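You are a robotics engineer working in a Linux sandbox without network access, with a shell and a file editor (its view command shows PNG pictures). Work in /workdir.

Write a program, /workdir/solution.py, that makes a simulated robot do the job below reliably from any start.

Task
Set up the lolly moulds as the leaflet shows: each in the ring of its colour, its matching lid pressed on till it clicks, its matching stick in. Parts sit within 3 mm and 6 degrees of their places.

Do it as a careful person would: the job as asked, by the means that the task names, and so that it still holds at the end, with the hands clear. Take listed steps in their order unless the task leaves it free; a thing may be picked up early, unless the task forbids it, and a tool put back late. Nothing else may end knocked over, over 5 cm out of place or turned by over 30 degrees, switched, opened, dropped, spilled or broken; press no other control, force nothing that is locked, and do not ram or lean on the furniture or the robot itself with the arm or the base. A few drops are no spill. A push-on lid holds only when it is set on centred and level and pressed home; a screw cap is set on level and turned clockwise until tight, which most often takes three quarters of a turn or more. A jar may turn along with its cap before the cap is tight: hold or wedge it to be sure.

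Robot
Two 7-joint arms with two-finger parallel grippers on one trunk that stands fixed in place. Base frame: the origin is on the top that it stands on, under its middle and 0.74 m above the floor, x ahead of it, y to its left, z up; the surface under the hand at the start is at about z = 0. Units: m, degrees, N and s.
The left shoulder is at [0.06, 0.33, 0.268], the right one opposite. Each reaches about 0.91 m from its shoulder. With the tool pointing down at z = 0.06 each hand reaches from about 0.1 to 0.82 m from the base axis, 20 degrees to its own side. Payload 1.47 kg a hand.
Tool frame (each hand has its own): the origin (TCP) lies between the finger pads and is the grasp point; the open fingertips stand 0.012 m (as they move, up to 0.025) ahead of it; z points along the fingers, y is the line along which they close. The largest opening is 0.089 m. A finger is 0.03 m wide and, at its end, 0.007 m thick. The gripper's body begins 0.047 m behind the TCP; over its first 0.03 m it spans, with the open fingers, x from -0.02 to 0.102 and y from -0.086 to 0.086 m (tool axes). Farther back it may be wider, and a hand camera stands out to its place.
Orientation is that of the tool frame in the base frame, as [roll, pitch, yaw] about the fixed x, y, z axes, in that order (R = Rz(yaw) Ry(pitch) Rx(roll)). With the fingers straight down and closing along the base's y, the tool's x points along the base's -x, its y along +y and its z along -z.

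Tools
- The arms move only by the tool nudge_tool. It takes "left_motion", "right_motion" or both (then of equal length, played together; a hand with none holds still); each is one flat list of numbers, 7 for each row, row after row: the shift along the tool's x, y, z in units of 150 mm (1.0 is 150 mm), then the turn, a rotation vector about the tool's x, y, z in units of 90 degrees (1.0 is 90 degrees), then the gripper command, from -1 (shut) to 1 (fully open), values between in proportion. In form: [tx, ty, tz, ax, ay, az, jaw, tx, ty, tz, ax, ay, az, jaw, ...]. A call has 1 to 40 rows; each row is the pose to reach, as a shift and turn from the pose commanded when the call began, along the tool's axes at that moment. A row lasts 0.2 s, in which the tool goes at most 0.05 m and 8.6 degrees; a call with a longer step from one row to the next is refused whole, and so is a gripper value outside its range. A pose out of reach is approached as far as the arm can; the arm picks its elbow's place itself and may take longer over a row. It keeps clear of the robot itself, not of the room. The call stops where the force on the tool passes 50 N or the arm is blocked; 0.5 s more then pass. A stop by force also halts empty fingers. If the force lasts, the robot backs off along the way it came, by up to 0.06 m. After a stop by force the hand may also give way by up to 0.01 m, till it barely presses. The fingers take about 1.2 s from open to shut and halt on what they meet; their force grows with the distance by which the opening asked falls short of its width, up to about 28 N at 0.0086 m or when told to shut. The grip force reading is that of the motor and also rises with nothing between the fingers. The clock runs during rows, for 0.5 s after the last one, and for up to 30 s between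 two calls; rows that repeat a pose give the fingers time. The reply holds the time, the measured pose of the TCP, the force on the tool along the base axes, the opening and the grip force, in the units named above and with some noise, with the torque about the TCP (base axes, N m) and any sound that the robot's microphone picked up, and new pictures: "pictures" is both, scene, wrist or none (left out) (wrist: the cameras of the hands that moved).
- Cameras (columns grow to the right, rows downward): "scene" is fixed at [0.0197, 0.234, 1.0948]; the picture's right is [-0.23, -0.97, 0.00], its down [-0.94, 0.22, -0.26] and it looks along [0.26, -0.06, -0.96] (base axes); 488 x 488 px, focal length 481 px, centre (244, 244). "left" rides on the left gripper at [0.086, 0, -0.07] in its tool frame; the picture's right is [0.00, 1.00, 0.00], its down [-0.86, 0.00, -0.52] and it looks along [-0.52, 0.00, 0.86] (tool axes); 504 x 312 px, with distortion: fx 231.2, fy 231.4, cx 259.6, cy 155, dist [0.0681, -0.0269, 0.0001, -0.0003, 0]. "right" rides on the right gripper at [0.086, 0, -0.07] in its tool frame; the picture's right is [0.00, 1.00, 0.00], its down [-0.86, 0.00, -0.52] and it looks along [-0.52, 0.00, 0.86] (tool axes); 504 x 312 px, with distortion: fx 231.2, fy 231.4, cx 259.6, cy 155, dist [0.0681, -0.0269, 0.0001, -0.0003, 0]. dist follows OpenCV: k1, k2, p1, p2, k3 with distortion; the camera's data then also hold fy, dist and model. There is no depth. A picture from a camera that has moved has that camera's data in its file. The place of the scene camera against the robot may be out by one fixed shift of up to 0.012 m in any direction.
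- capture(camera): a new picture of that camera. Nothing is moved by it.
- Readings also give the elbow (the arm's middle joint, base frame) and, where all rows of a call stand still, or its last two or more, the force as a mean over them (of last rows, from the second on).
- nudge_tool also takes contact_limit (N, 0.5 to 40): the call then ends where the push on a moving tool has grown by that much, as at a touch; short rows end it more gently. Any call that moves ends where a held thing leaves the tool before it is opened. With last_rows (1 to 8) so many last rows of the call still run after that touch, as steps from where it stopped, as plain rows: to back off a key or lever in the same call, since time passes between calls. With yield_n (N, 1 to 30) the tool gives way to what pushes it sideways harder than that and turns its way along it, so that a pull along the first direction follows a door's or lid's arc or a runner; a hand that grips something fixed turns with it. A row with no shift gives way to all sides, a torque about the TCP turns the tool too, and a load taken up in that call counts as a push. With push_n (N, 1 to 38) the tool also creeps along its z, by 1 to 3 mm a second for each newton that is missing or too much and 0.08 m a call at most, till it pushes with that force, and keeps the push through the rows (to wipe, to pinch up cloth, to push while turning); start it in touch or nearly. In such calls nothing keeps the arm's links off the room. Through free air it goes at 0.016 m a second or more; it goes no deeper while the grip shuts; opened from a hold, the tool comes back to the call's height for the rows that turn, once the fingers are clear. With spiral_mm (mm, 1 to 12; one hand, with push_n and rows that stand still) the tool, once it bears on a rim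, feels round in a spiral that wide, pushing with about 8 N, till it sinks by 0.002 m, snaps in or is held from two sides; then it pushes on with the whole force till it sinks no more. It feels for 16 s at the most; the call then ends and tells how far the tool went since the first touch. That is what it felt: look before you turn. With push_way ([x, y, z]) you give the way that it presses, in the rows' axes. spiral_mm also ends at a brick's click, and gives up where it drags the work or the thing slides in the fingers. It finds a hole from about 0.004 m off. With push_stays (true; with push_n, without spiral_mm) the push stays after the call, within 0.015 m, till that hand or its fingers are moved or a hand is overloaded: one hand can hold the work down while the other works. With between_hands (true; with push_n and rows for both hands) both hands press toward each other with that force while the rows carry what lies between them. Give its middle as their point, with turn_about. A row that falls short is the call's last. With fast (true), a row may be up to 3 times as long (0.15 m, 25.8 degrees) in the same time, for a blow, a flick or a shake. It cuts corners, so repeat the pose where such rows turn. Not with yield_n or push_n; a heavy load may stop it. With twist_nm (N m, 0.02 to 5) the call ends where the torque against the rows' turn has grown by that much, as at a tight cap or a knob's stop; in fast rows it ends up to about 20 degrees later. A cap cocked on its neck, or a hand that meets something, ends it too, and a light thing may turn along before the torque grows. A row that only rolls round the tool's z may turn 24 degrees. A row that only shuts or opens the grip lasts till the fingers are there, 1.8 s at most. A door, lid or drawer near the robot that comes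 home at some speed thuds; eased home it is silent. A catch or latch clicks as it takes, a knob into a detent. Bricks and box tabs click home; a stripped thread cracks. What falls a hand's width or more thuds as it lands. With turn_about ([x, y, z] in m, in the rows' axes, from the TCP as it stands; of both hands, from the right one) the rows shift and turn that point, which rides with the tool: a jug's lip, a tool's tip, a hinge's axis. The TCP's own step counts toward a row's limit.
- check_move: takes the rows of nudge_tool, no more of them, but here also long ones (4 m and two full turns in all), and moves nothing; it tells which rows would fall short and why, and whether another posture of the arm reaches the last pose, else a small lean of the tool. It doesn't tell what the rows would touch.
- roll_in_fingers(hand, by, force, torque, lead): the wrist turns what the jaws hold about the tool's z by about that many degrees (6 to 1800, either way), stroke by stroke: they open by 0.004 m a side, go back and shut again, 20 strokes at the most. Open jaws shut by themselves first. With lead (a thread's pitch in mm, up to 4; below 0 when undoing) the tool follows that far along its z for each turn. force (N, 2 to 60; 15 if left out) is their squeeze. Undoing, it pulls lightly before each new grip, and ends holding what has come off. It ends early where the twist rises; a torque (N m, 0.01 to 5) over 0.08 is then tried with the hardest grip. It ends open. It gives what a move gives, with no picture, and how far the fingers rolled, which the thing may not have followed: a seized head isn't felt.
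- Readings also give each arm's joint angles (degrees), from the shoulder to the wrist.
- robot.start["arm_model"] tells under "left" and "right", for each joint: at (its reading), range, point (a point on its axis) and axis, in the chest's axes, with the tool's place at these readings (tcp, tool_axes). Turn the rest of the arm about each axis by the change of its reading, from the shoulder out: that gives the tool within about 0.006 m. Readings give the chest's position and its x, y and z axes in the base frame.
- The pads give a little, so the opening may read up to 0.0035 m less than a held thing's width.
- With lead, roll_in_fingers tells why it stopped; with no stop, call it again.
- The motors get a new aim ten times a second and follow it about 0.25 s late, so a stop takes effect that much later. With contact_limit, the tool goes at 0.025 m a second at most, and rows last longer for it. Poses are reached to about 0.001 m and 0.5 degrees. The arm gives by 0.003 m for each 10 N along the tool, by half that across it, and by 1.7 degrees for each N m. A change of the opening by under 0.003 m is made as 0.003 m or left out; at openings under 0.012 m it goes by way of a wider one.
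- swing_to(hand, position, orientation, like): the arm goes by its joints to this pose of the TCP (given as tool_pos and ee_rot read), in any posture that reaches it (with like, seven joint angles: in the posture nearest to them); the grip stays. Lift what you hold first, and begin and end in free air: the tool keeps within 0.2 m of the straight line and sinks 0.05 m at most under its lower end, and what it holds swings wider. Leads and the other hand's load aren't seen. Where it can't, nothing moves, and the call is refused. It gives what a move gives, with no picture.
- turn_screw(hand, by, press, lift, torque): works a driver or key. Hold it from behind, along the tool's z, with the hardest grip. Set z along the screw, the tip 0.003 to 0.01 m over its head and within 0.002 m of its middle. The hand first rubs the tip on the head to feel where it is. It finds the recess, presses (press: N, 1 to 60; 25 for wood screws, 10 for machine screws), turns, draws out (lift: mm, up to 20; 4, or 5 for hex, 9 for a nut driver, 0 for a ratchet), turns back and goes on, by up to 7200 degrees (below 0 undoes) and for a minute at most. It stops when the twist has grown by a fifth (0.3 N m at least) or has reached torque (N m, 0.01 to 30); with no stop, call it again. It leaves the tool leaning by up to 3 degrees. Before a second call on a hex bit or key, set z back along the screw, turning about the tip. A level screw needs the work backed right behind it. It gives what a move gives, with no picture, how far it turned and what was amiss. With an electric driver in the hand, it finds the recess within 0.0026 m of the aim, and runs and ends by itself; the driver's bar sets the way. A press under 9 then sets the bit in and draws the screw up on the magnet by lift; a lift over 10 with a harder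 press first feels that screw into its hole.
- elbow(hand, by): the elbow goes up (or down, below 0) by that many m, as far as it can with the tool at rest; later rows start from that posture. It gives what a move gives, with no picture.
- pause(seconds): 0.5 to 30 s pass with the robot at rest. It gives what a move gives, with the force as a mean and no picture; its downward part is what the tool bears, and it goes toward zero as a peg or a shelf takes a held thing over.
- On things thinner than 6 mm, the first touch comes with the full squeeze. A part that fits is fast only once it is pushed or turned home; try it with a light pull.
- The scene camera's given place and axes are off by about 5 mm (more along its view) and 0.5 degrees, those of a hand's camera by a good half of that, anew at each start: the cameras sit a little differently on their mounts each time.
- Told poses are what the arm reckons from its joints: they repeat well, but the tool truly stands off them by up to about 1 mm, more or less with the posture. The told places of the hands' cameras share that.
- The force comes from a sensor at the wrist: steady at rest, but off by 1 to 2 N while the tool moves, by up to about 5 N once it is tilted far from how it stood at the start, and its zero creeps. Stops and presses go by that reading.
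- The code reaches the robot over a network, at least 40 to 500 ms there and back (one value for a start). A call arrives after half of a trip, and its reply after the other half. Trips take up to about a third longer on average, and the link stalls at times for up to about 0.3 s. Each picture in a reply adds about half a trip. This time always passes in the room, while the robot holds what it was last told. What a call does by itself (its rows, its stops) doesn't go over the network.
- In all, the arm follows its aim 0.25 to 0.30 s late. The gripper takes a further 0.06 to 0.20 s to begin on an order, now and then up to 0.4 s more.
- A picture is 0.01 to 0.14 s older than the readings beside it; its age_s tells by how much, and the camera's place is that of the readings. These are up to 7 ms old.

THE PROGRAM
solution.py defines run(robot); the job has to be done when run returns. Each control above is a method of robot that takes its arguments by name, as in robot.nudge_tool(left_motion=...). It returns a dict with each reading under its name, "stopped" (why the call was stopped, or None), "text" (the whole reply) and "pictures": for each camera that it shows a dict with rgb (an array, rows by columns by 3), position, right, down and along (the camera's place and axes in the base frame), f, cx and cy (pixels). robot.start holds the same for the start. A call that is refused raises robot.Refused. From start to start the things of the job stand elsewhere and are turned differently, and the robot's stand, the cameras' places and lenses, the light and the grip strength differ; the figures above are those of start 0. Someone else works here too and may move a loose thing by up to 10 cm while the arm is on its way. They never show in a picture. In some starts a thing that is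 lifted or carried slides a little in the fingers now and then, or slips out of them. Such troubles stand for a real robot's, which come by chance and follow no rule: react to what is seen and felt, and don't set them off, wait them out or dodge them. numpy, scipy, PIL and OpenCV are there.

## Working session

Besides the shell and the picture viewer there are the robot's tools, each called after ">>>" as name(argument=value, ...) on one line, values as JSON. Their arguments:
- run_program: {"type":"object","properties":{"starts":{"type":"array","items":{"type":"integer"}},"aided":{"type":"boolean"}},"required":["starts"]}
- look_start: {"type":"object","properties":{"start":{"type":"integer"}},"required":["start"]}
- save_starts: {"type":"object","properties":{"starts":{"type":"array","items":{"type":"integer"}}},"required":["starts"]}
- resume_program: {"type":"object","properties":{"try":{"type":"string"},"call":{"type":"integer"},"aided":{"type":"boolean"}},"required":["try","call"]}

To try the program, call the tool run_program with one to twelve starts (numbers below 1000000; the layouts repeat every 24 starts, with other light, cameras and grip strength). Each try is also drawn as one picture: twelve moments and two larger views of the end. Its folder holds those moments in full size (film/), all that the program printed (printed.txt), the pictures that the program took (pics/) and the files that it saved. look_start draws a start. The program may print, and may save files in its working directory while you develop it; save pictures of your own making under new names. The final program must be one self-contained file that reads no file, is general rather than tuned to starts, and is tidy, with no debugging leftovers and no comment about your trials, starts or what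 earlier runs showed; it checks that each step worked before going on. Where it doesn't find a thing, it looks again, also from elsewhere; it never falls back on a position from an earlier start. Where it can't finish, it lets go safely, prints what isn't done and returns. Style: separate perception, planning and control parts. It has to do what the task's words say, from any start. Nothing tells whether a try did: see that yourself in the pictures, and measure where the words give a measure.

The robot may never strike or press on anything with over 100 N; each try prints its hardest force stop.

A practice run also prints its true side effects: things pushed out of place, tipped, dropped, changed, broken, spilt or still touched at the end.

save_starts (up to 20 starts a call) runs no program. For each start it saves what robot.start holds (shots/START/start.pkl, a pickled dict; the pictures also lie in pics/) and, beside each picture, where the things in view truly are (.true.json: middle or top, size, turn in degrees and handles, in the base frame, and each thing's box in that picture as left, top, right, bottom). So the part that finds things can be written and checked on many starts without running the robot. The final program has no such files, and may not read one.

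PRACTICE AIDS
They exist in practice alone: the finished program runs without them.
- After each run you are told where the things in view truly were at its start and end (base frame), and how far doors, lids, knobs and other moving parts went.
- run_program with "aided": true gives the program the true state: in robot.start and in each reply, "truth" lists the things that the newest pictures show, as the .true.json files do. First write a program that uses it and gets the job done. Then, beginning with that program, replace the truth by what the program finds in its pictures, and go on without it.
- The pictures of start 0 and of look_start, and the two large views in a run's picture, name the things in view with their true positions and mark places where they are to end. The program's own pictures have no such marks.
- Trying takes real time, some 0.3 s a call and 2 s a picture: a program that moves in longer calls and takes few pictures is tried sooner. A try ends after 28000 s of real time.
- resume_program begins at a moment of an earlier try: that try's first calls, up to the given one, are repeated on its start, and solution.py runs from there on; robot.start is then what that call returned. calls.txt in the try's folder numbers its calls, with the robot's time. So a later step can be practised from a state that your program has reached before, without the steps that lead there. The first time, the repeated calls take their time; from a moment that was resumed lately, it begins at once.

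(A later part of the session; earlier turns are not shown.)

```bash
cd /workdir && cat src/30_planning.py
```

```text
# ======================================================================================
# Planning: clear postures, strokes and routes
# ======================================================================================

PARK = np.radians([12, 10, 0, 47, 0, 123, 0])
JOINT_LEVERS = np.array([0.6, 0.6, 0.4, 0.45, 0.25, 0.25, 0.12])
JOINT_COSTS = np.array([0.3, 0.3, 0.3, 0.3, 0.3, 0.3, 0.12])
ROBOT_MARGIN = 0.008
OTHER_ARM_MARGIN = 0.008
LEAST_GAP = 0.002
ROUTE_MARGIN = 0.012
HEADINGS = np.radians(np.arange(0, 360, 15))
# By so much the fingers are opened wider than a part: as a rule, and where there is little room.
PLAY, TIGHT_PLAY = 0.018, 0.008
CARRY_HEIGHT = 0.145
STAND_BACK = {"mould": 0.0, "lid": 0.03, "stick": 0.035}
WRISTS = (0, 1, -1)
# Costs: of a plan that needs no bettering, of a pick that a stopover should replace, of each radian of a grasp's tilt.
EASY, CRAMPED, TILT_COST = 6.0, 11.0, 4.0
# How far from upright a part may be let go on the table, in degrees: it then stands, or lies ready for another turn.
RELEASE_TILTS = {"mould": (0, 85), "lid": (0, 25, 40, 52, 146, 180, 90), "stick": (90,)}
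TOPPLES_AT = np.radians(55)
# How far the tool may lean from straight down, and how far the line along which it closes may slope.
MOST_LEAN, MOST_SLOPE = np.radians(72), np.radians(33)

# A grasp: how high on the part's axis the fingertips cross it, how wide the part is there, how far the tool
# is tilted against the axis, how far toward the fingers' lower corner and behind their ends the crossing lies,
# whether the part can be seated when held so, how far the fingers are spun from closing across the axis, and the play.
Grasp = namedtuple("Grasp", "tip width tilt aside depth seats spin play", defaults=[0.0, 0.0, False, 0.0, PLAY])
Plan = namedtuple("Plan", "cost hand grasp wrist")

# A stroke is the tool's way between a work pose and a posture over it, as a list of shifts from the work pose.
Stroke = namedtuple("Stroke", "cost work way posture")


def either_way(*degrees):
    return [sign * np.radians(angle) for angle in degrees for sign in (1, -1)]


GRASPS = {
    "mould": [
        *(Grasp(0.056, 0.042, tilt, seats=True) for tilt in [0.0, *either_way(20, 35, 45, 58)]),
        *(Grasp(0.061, 0.042, tilt, depth=0.008) for tilt in either_way(72, 85, 100)),
        *(Grasp(0.058, 0.040, tilt) for tilt in either_way(125, 140)),
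        *(Grasp(0.0375, 0.075, np.pi / 2, depth=0.008, spin=spin) for spin in either_way(90))],
    "lid": [
        Grasp(0.0147, 0.016, 0.0, aside=0.008, seats=True),
        *(Grasp(0.0147 + 0.007 * abs(np.sin(tilt)), 0.016, tilt, aside=0.008) for tilt in either_way(12, 22, 35, 45)),
        *(Grasp(0.007, 0.048, tilt, depth=0.008) for tilt in either_way(*range(35, 180, 12))),
        *(Grasp(0.007, 0.014, np.pi / 2, depth=depth, spin=spin)
          for depth in (-0.011, -0.0155, -0.019) for spin in either_way(90))],
    "stick": [
        Grasp(0.072, 0.013, 0.0, seats=True),
        *(Grasp(0.080, 0.013, tilt, aside=0.007, seats=True) for tilt in either_way(20, 35, 45, 55, 65)),
        *(Grasp(0.087, 0.013, tilt, depth=0.003) for tilt in either_way(83, 97)),
        *(Grasp(tip, 0.006, tilt, depth=0.002) for tip in (0.048, 0.034) for tilt in either_way(83, 97))]}
ODD_GRASPS = {
    "mould": [Grasp(tip, min(0.032 + 0.16 * tip, 0.042), tilt, depth=0.004)
              for tip in np.arange(-0.004, 0.081, 0.012) for tilt in either_way(55, 72, 90, 108, 125)],
    "lid": [Grasp(0.007, 0.048, tilt, depth=0.003) for tilt in either_way(*range(0, 181, 15))],
    "stick": [Grasp(tip, 0.006 if tip < 0.051 else 0.02 if tip < 0.084 else 0.013, tilt, aside=0.006, depth=0.002)
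              for tip in np.arange(0.012, 0.105, 0.009) for tilt in either_way(55, 72, 90, 108, 125)]}
TIGHT_GRASPS = {name: [grasp._replace(play=TIGHT_PLAY) for grasp in GRASPS[name] + ODD_GRASPS[name]] for name in WHOLE}


def body_distance(points, body):
    """The distance to a body whose pieces are taken as cylinders."""
    along = (points - body.foot) @ body.axis
    across = np.sqrt(np.maximum(((points - body.foot) ** 2).sum(-1) - along ** 2, 0))
    gaps = [np.maximum(across - max(radius for _, radius in piece),
                       np.maximum(piece[0][0] - along, along - piece[-1][0])) for piece in body.shape.pieces]
    return np.min(gaps, 0)


def sphere_gaps(centres, radii, others, other_radii):
    """For each row of spheres, the least gap to the other spheres."""
    squares = ((centres ** 2).sum(-1)[..., None] + (others ** 2).sum(-1)[..., None, :]
               - 2 * centres @ np.swapaxes(others, -1, -2))
    return (np.sqrt(np.maximum(squares, 0)) - radii[:, None] - other_radii).min((-1, -2))


class Space:
    """The room as one arm meets it, with a given opening of its hand and perhaps a load."""

    def __init__(self, world, arm, other_arm, opening, load, skip, margin, room_margin):
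        self.world, self.arm, self.margin, self.room_margin = world, arm, margin, room_margin
        self.robot = np.vstack([other_arm + [0, 0, 0, OTHER_ARM_MARGIN], MAST])
        self.gripper = hand_spheres(opening)
        self.guarded = np.vstack([self.gripper, HAND_GUARD])
        self.laden = self.gripper if load is None else np.vstack([self.gripper, load.spheres()])
        self.boxes = world.furniture()
        self.bodies = [body for key, body in world.bodies.items() if key not in skip and body.shape is not RING]

    def thing_distance(self, points):
        """The distance from points to the table and the things on it."""
        distance = np.minimum(points[..., 2], 0.12)
        low = points[..., 2] < 0.22
        if low.any():
            gaps = [box_distance(points[low], box) for box in self.boxes]
            gaps += [body_distance(points[low], body) for body in self.bodies]
            distance[low] = np.min(gaps + [distance[low]], 0)
        return distance

    def room_distance(self, points):
        world = self.world
        return np.min([world.leaflet_distance(points), points[..., 1] - world.side_wall,
                       world.far_wall - points[..., 0]], 0)

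    def _gaps(self, centres, radii):
        plate = box_distance(centres, MAST_PLATE)
        return np.min([(self.thing_distance(centres) - radii).min(-1) - self.margin,
                       (self.room_distance(centres) - radii).min(-1) - self.room_margin,
                       (plate - radii).min(-1) - ROBOT_MARGIN,
                       sphere_gaps(centres, radii, self.robot[:, :3], self.robot[:, 3]) - ROBOT_MARGIN], 0)

    def hand_gaps(self, positions, axes, laden=False):
        spheres = self.laden if laden else self.gripper
        return self._gaps(positions[:, None] + spheres[:, :3] @ axes.transpose(0, 2, 1), spheres[:, 3])

    def arm_gaps(self, postures):
        """How far the arm's links stay from the room, and its far links and hand from its near ones."""
        arm = self.arm
        centres = arm.link_centres(postures)
        positions, axes = arm.tools(postures)
        hand = positions[:, None] + self.guarded[:, :3] @ axes.transpose(0, 2, 1)
        moving, near, far = arm.links > 1, arm.links < 3, arm.links > 4
        own = np.min([sphere_gaps(centres[:, far], arm.radii[far], centres[:, near], arm.radii[near]),
                      sphere_gaps(hand, self.guarded[:, 3], centres[:, ~far], arm.radii[~far]),
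                      sphere_gaps(hand[:, len(self.gripper):], HAND_GUARD[:, 3], self.robot[:, :3], self.robot[:, 3])], 0)
        return np.minimum(self._gaps(centres[:, moving], arm.radii[moving]), own - ROBOT_MARGIN)

    def gaps(self, postures):
        return np.minimum(self.arm_gaps(postures), self.hand_gaps(*self.arm.tools(postures), laden=True))

    def posture_costs(self, postures, present):
        """Favours an upright and bent elbow, a straight wrist, room in the joints and little travel."""
        swivel = np.abs(postures[:, 2] * np.sin(postures[:, 1])) + 0.5 * np.abs(postures[:, 4])
        cramped = np.maximum(0, 1 - self.arm.room_in_joints(postures) / np.radians(25)) ** 2
        stretched = crowding(postures[:, 3] - np.radians(25), np.radians(30))
        return swivel + 2 * cramped + stretched + 0.5 * np.abs(postures - present) @ JOINT_COSTS

    def repeat_cost(self, pose):
        """Makes a new attempt at a step differ from those before it."""
        return 5.0 * sum(arm is self.arm and np.linalg.norm(pose.position - tried.position) < 0.02
                         and np.abs(pose.axes - tried.axes).max() < 0.28 for arm, tried in self.world.tried)

    def strokes(self, poses, ways, present, wrist=0):
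        """The feasible strokes to some work poses with one family of the wrist, best first.

        For each pose, ways lists shifts from it, in order, up to the top of the stroke.
        """
        positions = np.array([pose.position for pose in poses])
        axes = np.array([pose.axes for pose in poses])
        ways = np.array(ways, float)
        corners = np.concatenate([np.zeros_like(ways[:, :1]), ways], 1)
        shifts = np.concatenate([np.linspace(a, b, 4)[1:] for a, b in
                                 zip(corners.transpose(1, 0, 2), ways.transpose(1, 0, 2))])
        hand_gaps = self.hand_gaps(positions, axes)
        if hand_gaps.max() <= LEAST_GAP:
            return []
        hand_gaps = np.min([hand_gaps] + [self.hand_gaps(positions + shift, axes) for shift in shifts], 0)
        allowed = np.clip(self.hand_gaps(positions, axes, laden=True) - 0.002, -0.004 - self.room_margin, 0)
        for shift in shifts[2:]:
            hand_gaps[self.hand_gaps(positions + shift, axes, laden=True) < allowed] = 0
        usable = np.flatnonzero(hand_gaps > LEAST_GAP)
        if not len(usable):
            return []
        postures, owners = self.arm.solutions(positions[usable], axes[usable])
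        kept = (wrist_family(postures) == wrist) & (np.abs(postures[:, 2]) < np.radians(130))
        postures, owners = postures[kept], usable[owners[kept]]
        costs = crowding(hand_gaps, 0.025) + [self.repeat_cost(pose) for pose in poses]
        costs = costs[owners] + self.posture_costs(postures, present)
        order = np.argsort(costs)
        found = []
        for batch in np.array_split(order, max(1, len(order) // 200)):
            if len(found) >= 30 or not len(batch):
                break
            gaps = self.arm_gaps(postures[batch])
            batch, gaps = batch[gaps > LEAST_GAP], gaps[gaps > LEAST_GAP]
            if not len(batch):
                continue
            rising, which = postures[batch], owners[batch]
            for shift in shifts:
                rising, missed = self.arm.follow(rising, positions[which] + shift[which], axes[which])
                sound = (missed < 5e-4) & (self.arm.room_in_joints(rising) > np.radians(3)) & (rising[:, 3] > 0.62)
                gaps = np.where(sound, np.minimum(gaps, self.arm_gaps(rising)), -1)
            totals = costs[batch] + crowding(gaps, 0.03) + 4 * crowding(gaps, 0.01 + 0.003 * len(self.world.tried))
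            found += [Stroke(total, poses[owner], ways[owner], posture)
                      for total, gap, owner, posture in zip(totals, gaps, which, rising) if gap > LEAST_GAP]
        return sorted(found, key=lambda stroke: stroke.cost)

    def route(self, start, goal):
        """Postures that lead from one posture to another by clear joint moves, or None."""
        nodes = np.array([start, goal])
        node_gaps = self.gaps(nodes)
        if self._clear(start, goal, node_gaps):
            return [goal]
        vias = self._vias(start, goal)
        via_gaps = self.gaps(vias)
        keep = via_gaps > min(LEAST_GAP, node_gaps.max())
        keep &= np.isin(wrist_family(vias), wrist_family(nodes))
        nodes, node_gaps = np.vstack([nodes, vias[keep]]), np.append(node_gaps, via_gaps[keep])
        lengths = np.linalg.norm((nodes[:, None] - nodes) * JOINT_LEVERS, axis=2) + 0.15
        queue, reached = [(0.0, 0.0, 0, ())], set()
        for _ in range(2500):
            if not queue:
                break
            _, gone, node, trail = heapq.heappop(queue)
            if node in reached or trail and not self._clear(nodes[trail[-1]], nodes[node],
                                                            node_gaps[[trail[-1], node]]):
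                continue
            if node == 1:
                return [nodes[k] for k in trail[1:]] + [goal]
            reached.add(node)
            for other in set(range(len(nodes))) - reached:
                so_far = gone + lengths[node, other]
                heapq.heappush(queue, (so_far + (other != 1) * lengths[other, 1], so_far, other, trail + (node,)))
        return None

    def _clear(self, start, goal, end_gaps):
        """Whether a joint move keeps its distance; near an end it may be as close as that end is."""
        length = np.abs(goal - start) @ JOINT_LEVERS
        shares = np.linspace(0, 1, int(length / 0.025) + 3)[1:-1]
        needed = np.min([np.full(len(shares), LEAST_GAP), end_gaps[0] - 0.001 + 0.05 * shares * length,
                         end_gaps[1] - 0.001 + 0.05 * (1 - shares) * length], 0)
        postures = start + shares[:, None] * (goal - start)
        return all((self.gaps(postures[k::3]) >= needed[k::3]).all() for k in range(min(3, len(shares))))

    def _vias(self, start, goal):
        """Postures near the direct move, with the hand raised or drawn aside, and some over the table."""
        shares = np.array([0, 0.25, 0.5, 0.75, 1])
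        offsets = np.array([(0, 0, 0.04), (0, 0, 0.1), (0, 0, 0.22), (0.08, 0, 0.03), (0.16, 0, 0.1), (0.3, 0, 0.12),
                            (-0.1, 0, 0.08), (0.05, 0.12, 0.08), (0.05, -0.12, 0.08)])
        postures = np.repeat(start + shares[:, None] * (goal - start), len(offsets), 0)
        positions, axes = self.arm.tools(postures)
        postures, _ = self.arm.follow(postures, positions + np.tile(offsets, (len(shares), 1)), axes, rounds=8)
        general = np.radians([(heading + twist, lean, -twist, bend, 0, 180 - lean - bend, 0)
                              for heading in (-45, 15, 60) for twist in (0, 45) for lean, bend in ((0, 90), (-15, 125))])
        general[:, 6] = (start[6] + goal[6]) / 2
        postures = np.vstack([postures, general, PARK])
        return postures[self.arm.room_in_joints(postures) > np.radians(2)]

    def can_glide(self, posture, poses):
        """Whether the arm stays clear as the tool is led through some poses."""
        postures = [posture[None]]
        for pose in poses:
            postures.append(self.arm.follow(postures[-1], pose.position[None], pose.axes[None], rounds=8)[0])
        gaps = self.arm_gaps(np.vstack(postures))
        return gaps.min() >= min(0, gaps[0])

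    def pieces(self, start, goal):
        """Splits a joint move until the tool keeps near the straight line of each piece.

        The robot finds a posture with the forearm rolled over only from a similar one.
        """
        shares = np.linspace(0, 1, 9)[:, None]
        positions = self.arm.tools(start + shares * (goal - start))[0]
        astray = np.linalg.norm(positions - positions[0] - shares * (positions[-1] - positions[0]), axis=1).max()
        easy = min(max(abs(start[4]), abs(goal[4])), np.abs(goal - start)[:6].max()) < np.radians(24)
        if easy and astray < 0.15 and positions[:, 2].min() > positions[[0, -1], 2].min() - 0.03:
            return [goal]
        middle = (start + goal) / 2
        return self.pieces(start, middle) + self.pieces(middle, goal)


def crowding(gaps, wanted):
    return 3 * np.clip(1 - gaps / wanted, 0, None) ** 2


def downward(heading):
    """Tool axes with the fingers straight down and the camera on the side away from the heading."""
    return about(2, heading) @ np.diag([-1.0, 1.0, -1.0])


def grasp_pose(part, grasp, heading):
    """The tool's pose for a grasp, turned by the heading about the part's axis. At 0 the fingers close level."""
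    frame = about(2, np.arctan2(part.axis[1], part.axis[0])) @ about(1, part.tilt)
    axes = frame @ downward(heading) @ about(1, grasp.tilt) @ about(2, grasp.spin)
    aside = grasp.aside * np.clip(-axes[2, 0] / 0.2, -1, 1)
    return Pose(part.at(grasp.tip) - axes @ [aside, 0, fingertip_reach(grasp.width) - grasp.depth], axes)


def held(part, grasp):
    """The part in the frame of a tool that has it in that grasp."""
    return part.shown_as(WHOLE[part.name]).carried(grasp_pose(part, grasp, 0.0).inverse())


def aligned(axes, load, target):
    """The tool's pose, with axes near the given ones, that brings its load to the target."""
    axes = shortest_turn(axes @ load.axis, target.axis) @ axes
    return Pose(target.foot - axes @ load.foot, axes)


def let_down(load, grasp, tilt):
    """The load as it touches the table at that tilt, with its middle over the origin; None if the hand is in the way."""
    x, y, _ = downward(0.0) @ load.axis
    body = load.placed(np.zeros(3), about(2, np.arctan2(y, x)) @ about(1, tilt) @ UP)
    target = body.placed([*-body.middle[:2], -body.lowest], body.axis)
    tool, hand = aligned(downward(0.0), load, target), hand_spheres(grasp.width + grasp.play)
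    clear = (tool.position[2] + hand[:, :3] @ tool.axes[2] - hand[:, 3]).min() > LEAST_GAP
    return target if clear and tool.axes[2, 2] < -np.cos(MOST_LEAN) and abs(tool.axes[2, 1]) < 0.2 else None


def release_tilts(part):
    """The tilts at which a part that is taken from this pose may be let go, the best first."""
    return [tilt for tilt in np.radians(RELEASE_TILTS[part.name]) if tilt < part.tilt + 0.4]


def approach_height(target):
    """How far over the target a load still hangs free of its seat."""
    return (MOUTH_HEIGHT[target.name] - target.foot[2] if target.lowest > 0.003 else 0.004) + 0.011


class Planner:
    """Chooses hands, grasps and strokes. It counts on the idle arm being parked."""

    def __init__(self, world, arms, posture_of):
        self.world, self.arms, self.posture_of = world, arms, posture_of

    def space(self, hand, grasp, load, skip):
        idle = self.arms[other(hand)].spheres(PARK, FULL_OPENING)
        return Space(self.world, self.arms[hand], idle, grasp.width + grasp.play, load, skip, 0.0, grasp.play - 0.006)

    def picks(self, hand, part, grasp, wrist):
        """Strokes that take the part. They lead back along the tool, or straight out of a holder, and then up."""
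        poses = [grasp_pose(part, grasp, heading) for heading in HEADINGS]
        poses = [pose for pose in poses
                 if pose.axes[2, 2] < -np.cos(MOST_LEAN) and abs(pose.axes[2, 1]) < np.sin(MOST_SLOPE)]
        if not poses:
            return []
        enclosed = any(box_distance(part.foot, box) < -0.005 for box in self.world.furniture())
        points, ways = np.vstack(part.rims(12)) - part.at(grasp.tip), []
        for pose in poses:
            back = part.axis if enclosed else -pose.axes[:, 2]
            rise = max(0.01, CARRY_HEIGHT - min(part.lowest, part.foot[2]) - 0.075 * back[2])
            ways.append([min(0.06, (points @ back).max() + 0.01) * back, 0.075 * back, 0.075 * back + rise * UP])
        space = self.space(hand, grasp, None if enclosed else held(part, grasp), {part.key})
        return space.strokes(poses, ways, self.posture_of(hand), wrist)

    def placings(self, hand, load, grasp, wrist, target):
        """Strokes that set the load down. At their top the hand stands back, so that the camera sees past the load."""
        level = aligned(downward(0.0), load, target)
        pivot = target.middle
        poses = [Pose(pivot + spin @ (level.position - pivot), spin @ level.axes) for spin in about(2, HEADINGS)]
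        ways = [[approach_height(target) * UP, (approach_height(target) + 0.012) * UP,
                 (CARRY_HEIGHT - target.lowest) * UP + STAND_BACK[load.name] * unit(np.cross(pose.axes[:, 1], UP))]
                for pose in poses]
        skip = {load.key} | {(name, load.colour) for name in WHOLE if (name, load.colour) in self.world.seated}
        return self.space(hand, grasp, load, skip).strokes(poses, ways, self.posture_of(hand), wrist)

    def direct(self, part, active=None):
        """The best plan to pick a part and seat it with one hand, or None. A laden wrist does not roll over."""
        seat, plans = self.world.seat(part), []
        for grasp, wrist in product((grasp for grasp in GRASPS[part.name] if grasp.seats), WRISTS):
            handicap = TILT_COST * abs(grasp.tilt)
            for hand in HANDS:
                picks = self.picks(hand, part, grasp, wrist)
                placings = picks and self.placings(hand, held(part, grasp), grasp, wrist, seat)
                if placings:
                    cost = picks[0].cost + placings[0].cost + handicap + 0.8 * (hand != active)
                    plans.append(Plan(cost, hand, grasp, wrist))
            if plans and min(plans).cost < EASY + handicap:
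                break
        return min(plans, default=None)

    def free_spots(self, key):
        """Places on the table with room for a part, the roomiest first."""
        space = self.space(HANDS[0], GRASPS[key[0]][0], None, {key})
        spots = np.array([(x, y, 0.0) for x in np.arange(0.2, 0.53, 0.02) for y in np.arange(-0.55, 0.56, 0.02)])
        room = np.min([space.room_distance(spots)] + [box_distance(spots, box) for box in space.boxes]
                      + [body_distance(spots + 0.007 * UP, body) for body in space.bodies], 0)
        scores = np.minimum(room, 0.1) - 0.1 * np.linalg.norm(spots - [0.35, 0, 0], axis=1)
        chosen = []
        for index in np.argsort(-scores):
            if room[index] > 0.045 and all(np.linalg.norm(spots[index] - spot) > 0.08 for spot in chosen):
                chosen.append(spots[index])
        return chosen[:10]

    def takes(self, part, grasps):
        """The plans to pick the part with one of these grasps, the best first."""
        return sorted(Plan(stroke.cost + TILT_COST * angle_between(stroke.work.axes[:, 2], -UP), hand, grasp, wrist)
                      for grasp, hand, wrist in product(grasps, HANDS, WRISTS)
                      for stroke in self.picks(hand, part, grasp, wrist)[:1])

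    def lies_ready(self, part, bearable):
        """Whether a part that lies there can be seated next or, if it is a lid on its neck, be turned further."""
        if part.name != "lid":
            plan = self.direct(part)
            return plan is not None and plan.cost < bearable
        tilt = max(tilt for tilt in release_tilts(part) if tilt < part.tilt - 0.4 and tilt != np.pi / 2)
        grasps = [grasp for grasp in GRASPS["lid"] if let_down(held(part, grasp), grasp, tilt)]
        return any(self.picks(hand, part, grasp, 0) for grasp, hand in product(grasps, HANDS))

    def stopover(self, hand, load, grasp, wrist, tilt):
        """Strokes that let the load go on the table, at that tilt, at a place from where it can be seated."""
        target = let_down(load, grasp, tilt)
        for spot in self.free_spots(load.key) if target else ():
            strokes = self.placings(hand, load, grasp, wrist, target.placed(target.foot + spot, target.axis))
            upright = strokes and self.direct(load.placed(spot))
            if upright and tilt < TOPPLES_AT:
                return strokes
            for work in {id(stroke.work): stroke.work for stroke in strokes if upright}.values():
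                if self.lies_ready(load.carried(work), upright.cost + EASY):
                    return [stroke for stroke in strokes if stroke.work is work]
        return []

    def detour(self, part, grasps):
        """A plan that takes the part to a stopover, where it is more upright or easier to get at; or None."""
        plans = self.takes(part, grasps)
        for tilt in release_tilts(part):
            for plan in [plan for plan in plans if let_down(held(part, plan.grasp), plan.grasp, tilt)][:8]:
                if self.stopover(plan.hand, held(part, plan.grasp), plan.grasp, plan.wrist, tilt):
                    return plan
        return None

    def choose(self, part, active):
        """The next plan for a part, or None."""
        plan = self.direct(part, active)
        if plan is not None and self.picks(plan.hand, part, plan.grasp, plan.wrist)[0].cost < CRAMPED:
            return plan
        return self.detour(part, GRASPS[part.name]) or plan or self.detour(part, TIGHT_GRASPS[part.name])
```

```bash
cd /workdir && cat src/40_control.py src/45_motion.py; cat dev/rec_tail.py; cat dev/ed.py
```

```text
# ======================================================================================
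# Control: the robot's calls
# ======================================================================================

ROW_SHIFT, ROW_TURN = 0.15, np.pi / 2
STEP_SHIFT, STEP_TURN = 0.035, np.radians(7.5)
TOUCH_STEP, TOUCH_FORCE = 0.004, 4.0
MOST_ROWS = 40
LONGEST_ROUTE = 48


class Setback(Exception):
    """A step did not go as planned; the job takes stock and tries again."""


class Control:
    """Sends moves. Keeps the latest readings, the opening that each hand was last told and counts of events."""

    def __init__(self, robot):
        self.robot = robot
        self.reading = robot.start
        self.jaws = {hand: FULL_OPENING for hand in HANDS}
        self.clicks = self.knocks = 0

    def tool(self, hand):
        return Pose(np.array(self.reading[hand + "_tool_pos"], float),
                    Rotation.from_euler("xyz", self.reading[hand + "_ee_rot"], degrees=True).as_matrix())

    def posture(self, hand):
        return np.radians(self.reading[hand + "_joint angles"])

    def opening(self, hand):
        return self.reading[hand + "_gripper_width"]

    def picture(self, hand):
        return self.robot.capture(camera=hand)["pictures"][hand]

    def wait(self):
        self.reading = self.robot.pause(seconds=1.0)

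    def swing(self, hand, pose, posture):
        """A joint move; False if it was refused."""
        angles = Rotation.from_matrix(pose.axes).as_euler("xyz", degrees=True)
        try:
            self.reading = self.robot.swing_to(hand=hand, position=pose.position.tolist(),
                                               orientation=angles.tolist(), like=np.degrees(posture).tolist())
        except self.robot.Refused:
            return False
        self._check_free()
        return True

    def glide(self, hand, *poses):
        """Moves the tool through free air, in straight lines through some poses.

        Rows count from the pose last commanded, which a push leaves off the true one; a second move makes up for that.
        """
        for way in (poses, poses[-1:]):
            self._nudge(hand, self._rows(hand, way, STEP_SHIFT))
            log('glide err', ((self.tool(hand).position - poses[-1].position) * 1000).round(1), np.degrees(Rotation.from_matrix(self.tool(hand).axes @ poses[-1].axes.T).as_rotvec()).round(1))  # DEV
            self._check_free()
            if np.linalg.norm(self.tool(hand).position - poses[-1].position) < 0.006:
                return
        raise Setback("a move fell short")

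    def feel(self, hand, *poses):
        """Moves the tool slowly through some poses, and stops at a touch."""
        self._nudge(hand, self._rows(hand, poses, TOUCH_STEP), contact_limit=TOUCH_FORCE)
        log('feel err', ((self.tool(hand).position - poses[-1].position) * 1000).round(1), np.degrees(Rotation.from_matrix(self.tool(hand).axes @ poses[-1].axes.T).as_rotvec()).round(1))  # DEV

    def grip(self, hand, opening):
        """Drives the fingers to an opening, waits for them and gives the opening that they came to."""
        if opening != self.jaws[hand]:
            self.jaws[hand] = opening
            self._nudge(hand, [np.zeros(6)])
        return self.opening(hand)

    def push(self, hand, force, **options):
        """Presses downward with that force, from a touch."""
        way = self.tool(hand).axes.T @ -UP
        if way[2] < 0.99:
            options["push_way"] = way.tolist()
        self._nudge(hand, [np.zeros(6)] * 5, push_n=force, **options)

    def _check_free(self):
        """Makes sure that nothing has stopped a move through free air."""
        if reason := self.reading["stopped"]:
            self.knocks += "force" in reason
            raise Setback(reason)

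    def _rows(self, hand, poses, step):
        start = self.tool(hand)
        rows = [np.zeros(6)]
        for pose in poses:
            row = np.append((pose.position - start.position) @ start.axes,
                            Rotation.from_matrix(start.axes.T @ pose.axes).as_rotvec())
            change = row - rows[-1]
            count = int(max(np.linalg.norm(change[:3]) / step, np.linalg.norm(change[3:]) / STEP_TURN)) + 1
            rows += list(np.linspace(rows[-1], row, min(count, MOST_ROWS // len(poses)) + 1)[1:])
        return rows[1:]

    def _nudge(self, hand, rows, **options):
        jaw = np.clip(2 * self.jaws[hand] / FULL_OPENING - 1, -1, 1)
        motion = [float(value) for row in rows for value in (*row[:3] / ROW_SHIFT, *row[3:] / ROW_TURN, jaw)]
        try:
            self.reading = self.robot.nudge_tool(**{hand + "_motion": motion}, **options)
        except self.robot.Refused as refusal:
            raise Setback(f"a move was refused: {refusal}")
        self.clicks += any(sound in str(self.reading.get("heard")) for sound in ("snap", "click"))


# What a hand holds: the grasp, the part in the tool frame, and the stroke by which it was taken.
Load = namedtuple("Load", "grasp part origin")


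class Motion:
    """Moves the working arm, and its load if it has one, along clear ways."""

    def __init__(self, control, arms, world):
        self.control, self.arms, self.world = control, arms, world
        self.hand = "right"
        self.load = None
        self.way_out = []

    def tool(self):
        return self.control.tool(self.hand)

    def posture(self):
        return self.control.posture(self.hand)

    def spheres(self, hand):
        return self.arms[hand].spheres(self.control.posture(hand), self.control.opening(hand))

    def space(self):
        """The room for the working arm as things stand. It keeps more distance after each setback."""
        part = self.load and self.load.part
        margin = ROUTE_MARGIN + 0.002 * np.clip(len(self.world.tried) - 2, 0, 6)
        return Space(self.world, self.arms[self.hand], self.spheres(other(self.hand)),
                     self.control.opening(self.hand), part, {part and part.key}, margin, margin)

    def holds(self):
        """Whether the fingers are still kept apart by the load."""
        return self.control.opening(self.hand) > 0.4 * self.load.grasp.width

    def travel(self, goal):
        """Takes the arm to a posture; False if there is no way."""
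        arm, space, route = self.arms[self.hand], self.space(), []
        for _ in range(LONGEST_ROUTE):
            present = self.posture()
            if arm.alike(present, goal):
                return True
            route = route or space.route(present, goal)
            if route is None:
                log('no route', self.hand, np.degrees(present).round(), np.degrees(goal).round(), space.gaps(np.array([present, goal])).round(3))  # DEV
                return False
            posture, *route = space.pieces(present, route[0]) + route[1:]
            if not self._swing(space, posture):
                print('swing failed', self.hand, np.degrees(present).round(), np.degrees(posture).round(), np.degrees(self.posture()).round())  # DEV
                return False
            if np.abs(self.posture() - posture).max() > np.radians(10):
                route = []
        return False

    def _swing(self, space, posture):
        """One joint move. The robot may refuse one that tilts a load; the tool is then led along it by rows."""
        arm, present = self.arms[self.hand], self.posture()
        if self.control.swing(self.hand, arm.tool(posture), posture):
            return arm.alike(self.posture(), posture)
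        poses = [arm.tool(step) for step in np.linspace(present, posture, 5)[1:]]
        tilts = max(angle_between(pose.axes[2], self.tool().axes[2]) for pose in poses) > np.radians(8)
        if not (self.load and tilts and space.can_glide(present, poses)):
            return False
        for pose in poses:
            self.control.glide(self.hand, pose)
        log('special glided', np.degrees(posture).round(), np.degrees(self.posture()).round())  # DEV
        return True

    def reach(self, strokes):
        """Goes to the top of the best stroke that there is a way to."""
        for stroke in strokes[:30:5]:
            self.world.tried.append((self.arms[self.hand], stroke.work))
            if self.travel(stroke.posture):
                log('stroke', self.hand, round(stroke.cost, 2), np.degrees(stroke.posture).round())  # DEV
                return stroke
        raise Setback("there was no clear way for the arm")

    def work_with(self, hand):
        """Parks the other arm and makes this one the working one."""
        self.hand = other(hand)
        self.travel(PARK)
        self.hand = hand

    def hover(self, stroke, work):
        """Goes down a stroke until the tool stands just short of the work pose."""
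        self.way_out = [work.shifted(shift) for shift in stroke.way]
        self.control.glide(self.hand, *self.way_out[-2::-1])

    def touch(self, stroke, work, beyond=0.0):
        """Feels its way from there to the work pose, or beyond it; gives how far short of it the tool stopped."""
        back = unit(stroke.way[0])
        self.way_out = [work.shifted(shift) for shift in stroke.way]
        self.control.feel(self.hand, self.way_out[0].shifted(-0.003 * back), work.shifted(-beyond * back))
        return (self.tool().position - work.position) @ back

    def leave(self):
        """Goes back to the top of the stroke that the tool is in, if it is in one."""
        height = self.tool().position[2]
        poses, self.way_out = [pose for pose in self.way_out[1:] if pose.position[2] > height + 0.002], []
        if poses:
            self.control.glide(self.hand, *poses)

    def release(self):
        """Opens the fingers, and gives the part where it was let go."""
        part = self.load.part.carried(self.tool())
        self.control.grip(self.hand, self.load.grasp.width + 0.85 * self.load.grasp.play)
        self.load = None
        return part


# ---- development recorder ----
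import pickle as _pickle, traceback as _tb, time as _time
_run = run
class _Rec:
    def __init__(s, r):
        s._r = r; s.start = r.start; s.Refused = r.Refused; s.log = [('start', {}, r.start)]
        s.f = open('calls.log', 'w'); s.n = 0; s.t = _time.process_time()
    def __getattr__(s, name):
        def call(**k):
            s.n += 1; cpu = _time.process_time() - s.t
            hand = k.get('hand') or k.get('camera') or ('left' if 'left_motion' in k else 'right')
            o = {a: (b if 'motion' not in a else len(b) // 7) for a, b in k.items() if a not in ('hand', 'like', 'orientation', 'position')}
            try:
                r = getattr(s._r, name)(**k)
            except s.Refused as e:
                s.log.append((name, k, 'REFUSED ' + str(e))); print(s.n, 'REFUSED', name, e, file=s.f, flush=True); s.t = _time.process_time(); raise
            s.log.append((name, k, r))
            ex = {a: b for a, b in r.items() if not a.startswith(('left_', 'right_', 'chest', 'time', 'text', 'pictures', 'truth', 'stopped', 'taken', 'head pan')) and 'allow' not in a}
            dq = ''
            if 'like' in k and not r['stopped']:
                d = np.abs(np.array(k['like']) - r[hand + '_joint angles']).max()
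                if d > 3: dq = ' LIKE-OFF %s %s' % (np.round(k['like']), r[hand + '_joint angles'])
            st = (r.get('stopped') or '').replace('the force on the tool changed by as much as was asked', 'TOUCH').split('; the commanded')[0]
            print(s.n, r.get('time'), 'cpu%.1f' % cpu, name[:5], hand, o, r.get(hand + '_tool_pos'), r.get(hand + '_gripper_width'), r.get(hand + '_ft_force'), st, ex or '', dq, file=s.f, flush=True)
            if (st and 'TOUCH' not in st) or any(a != 'heard' or b != 'snap' for a, b in ex.items() if 'so far' not in a and 'first touch' not in a): print('  NOTE call', s.n, r.get('time'), st, ex, file=s.f)
            s.t = _time.process_time()
            return r
        return call
def log(*words):
    print('     ', *words, file=REC.f, flush=True)
import builtins as _b
def print(*a, **k):
    if 'file' in k: return _b.print(*a, **k)
    _b.print('  PRINT', *a, file=REC.f, flush=True); SAID.append(' '.join(map(str, a))[:110])
SAID = []
def run(robot):
    global REC
    REC = r = _Rec(robot)
    try:
        _run(r)
    except Exception:
        print(_tb.format_exc(), file=r.f); print('CRASH', _tb.format_exc()[-100:])
    finally:
        _b.print(len(SAID), 'lines; last:', SAID[-1] if SAID else '')
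        _pickle.dump(r.log, open('log.pkl', 'wb'))


DROP = 0.0
_seat = Job.seat
def _drop_seat(self):
    m = self.motion; part = m.load.part
    if not hasattr(self, 'rng'):
        self.rng = np.random.default_rng(int(self.control.robot.start['pictures']['left']['rgb'].sum()) + SEED); self.dropped = set()
    if part.key not in self.dropped and m.load.grasp.seats:
        self.dropped.add(part.key)
        if self.rng.random() < (DROP[list(WHOLE).index(part.name)] if DROP else 0):
            st = self.planner.placings(m.hand, part, m.load.grasp, wrist_family(m.posture()), self.world.seat(part))
            share = self.rng.uniform(-0.3, 0.4)
            if st and share > 0:
                q = m.posture() + share * (st[0].posture - m.posture())
                if m.space().gaps(q[None])[0] > 0: m.travel(q)
            elif share < 0: self.control.glide(m.hand, m.tool().shifted(share * 0.2 * UP))
            self.control.grip(m.hand, m.load.grasp.width + 0.008); self.control.grip(m.hand, 0.0)
            raise Setback('TESTDROP %s' % m.tool().position.round(3))
    return _seat(self)
Job.seat = _drop_seat
SEED = 0

STEPS = 3
_to_do = Job.to_do
Job.to_do = lambda self, name: _to_do(self, name) if list(WHOLE).index(name) < STEPS else []
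def sub(p,*pairs):
    p='/workdir/src/'+{'m':'10_model','v':'20_perception','p':'30_planning','c':'40_control','o':'45_motion','j':'50_job'}[p]+'.py'
    s=open(p).read()
    for pair in pairs:
        if len(pair)==2:
            a,b=pair; assert a in s,(p,a); s=s.replace(a,b)
        else:
            a,e,b=pair; i=s.index(a); j=s.index(e,i+1) if e else len(s); s=s[:i]+b+s[j:]
    open(p,'w').write(s)
```

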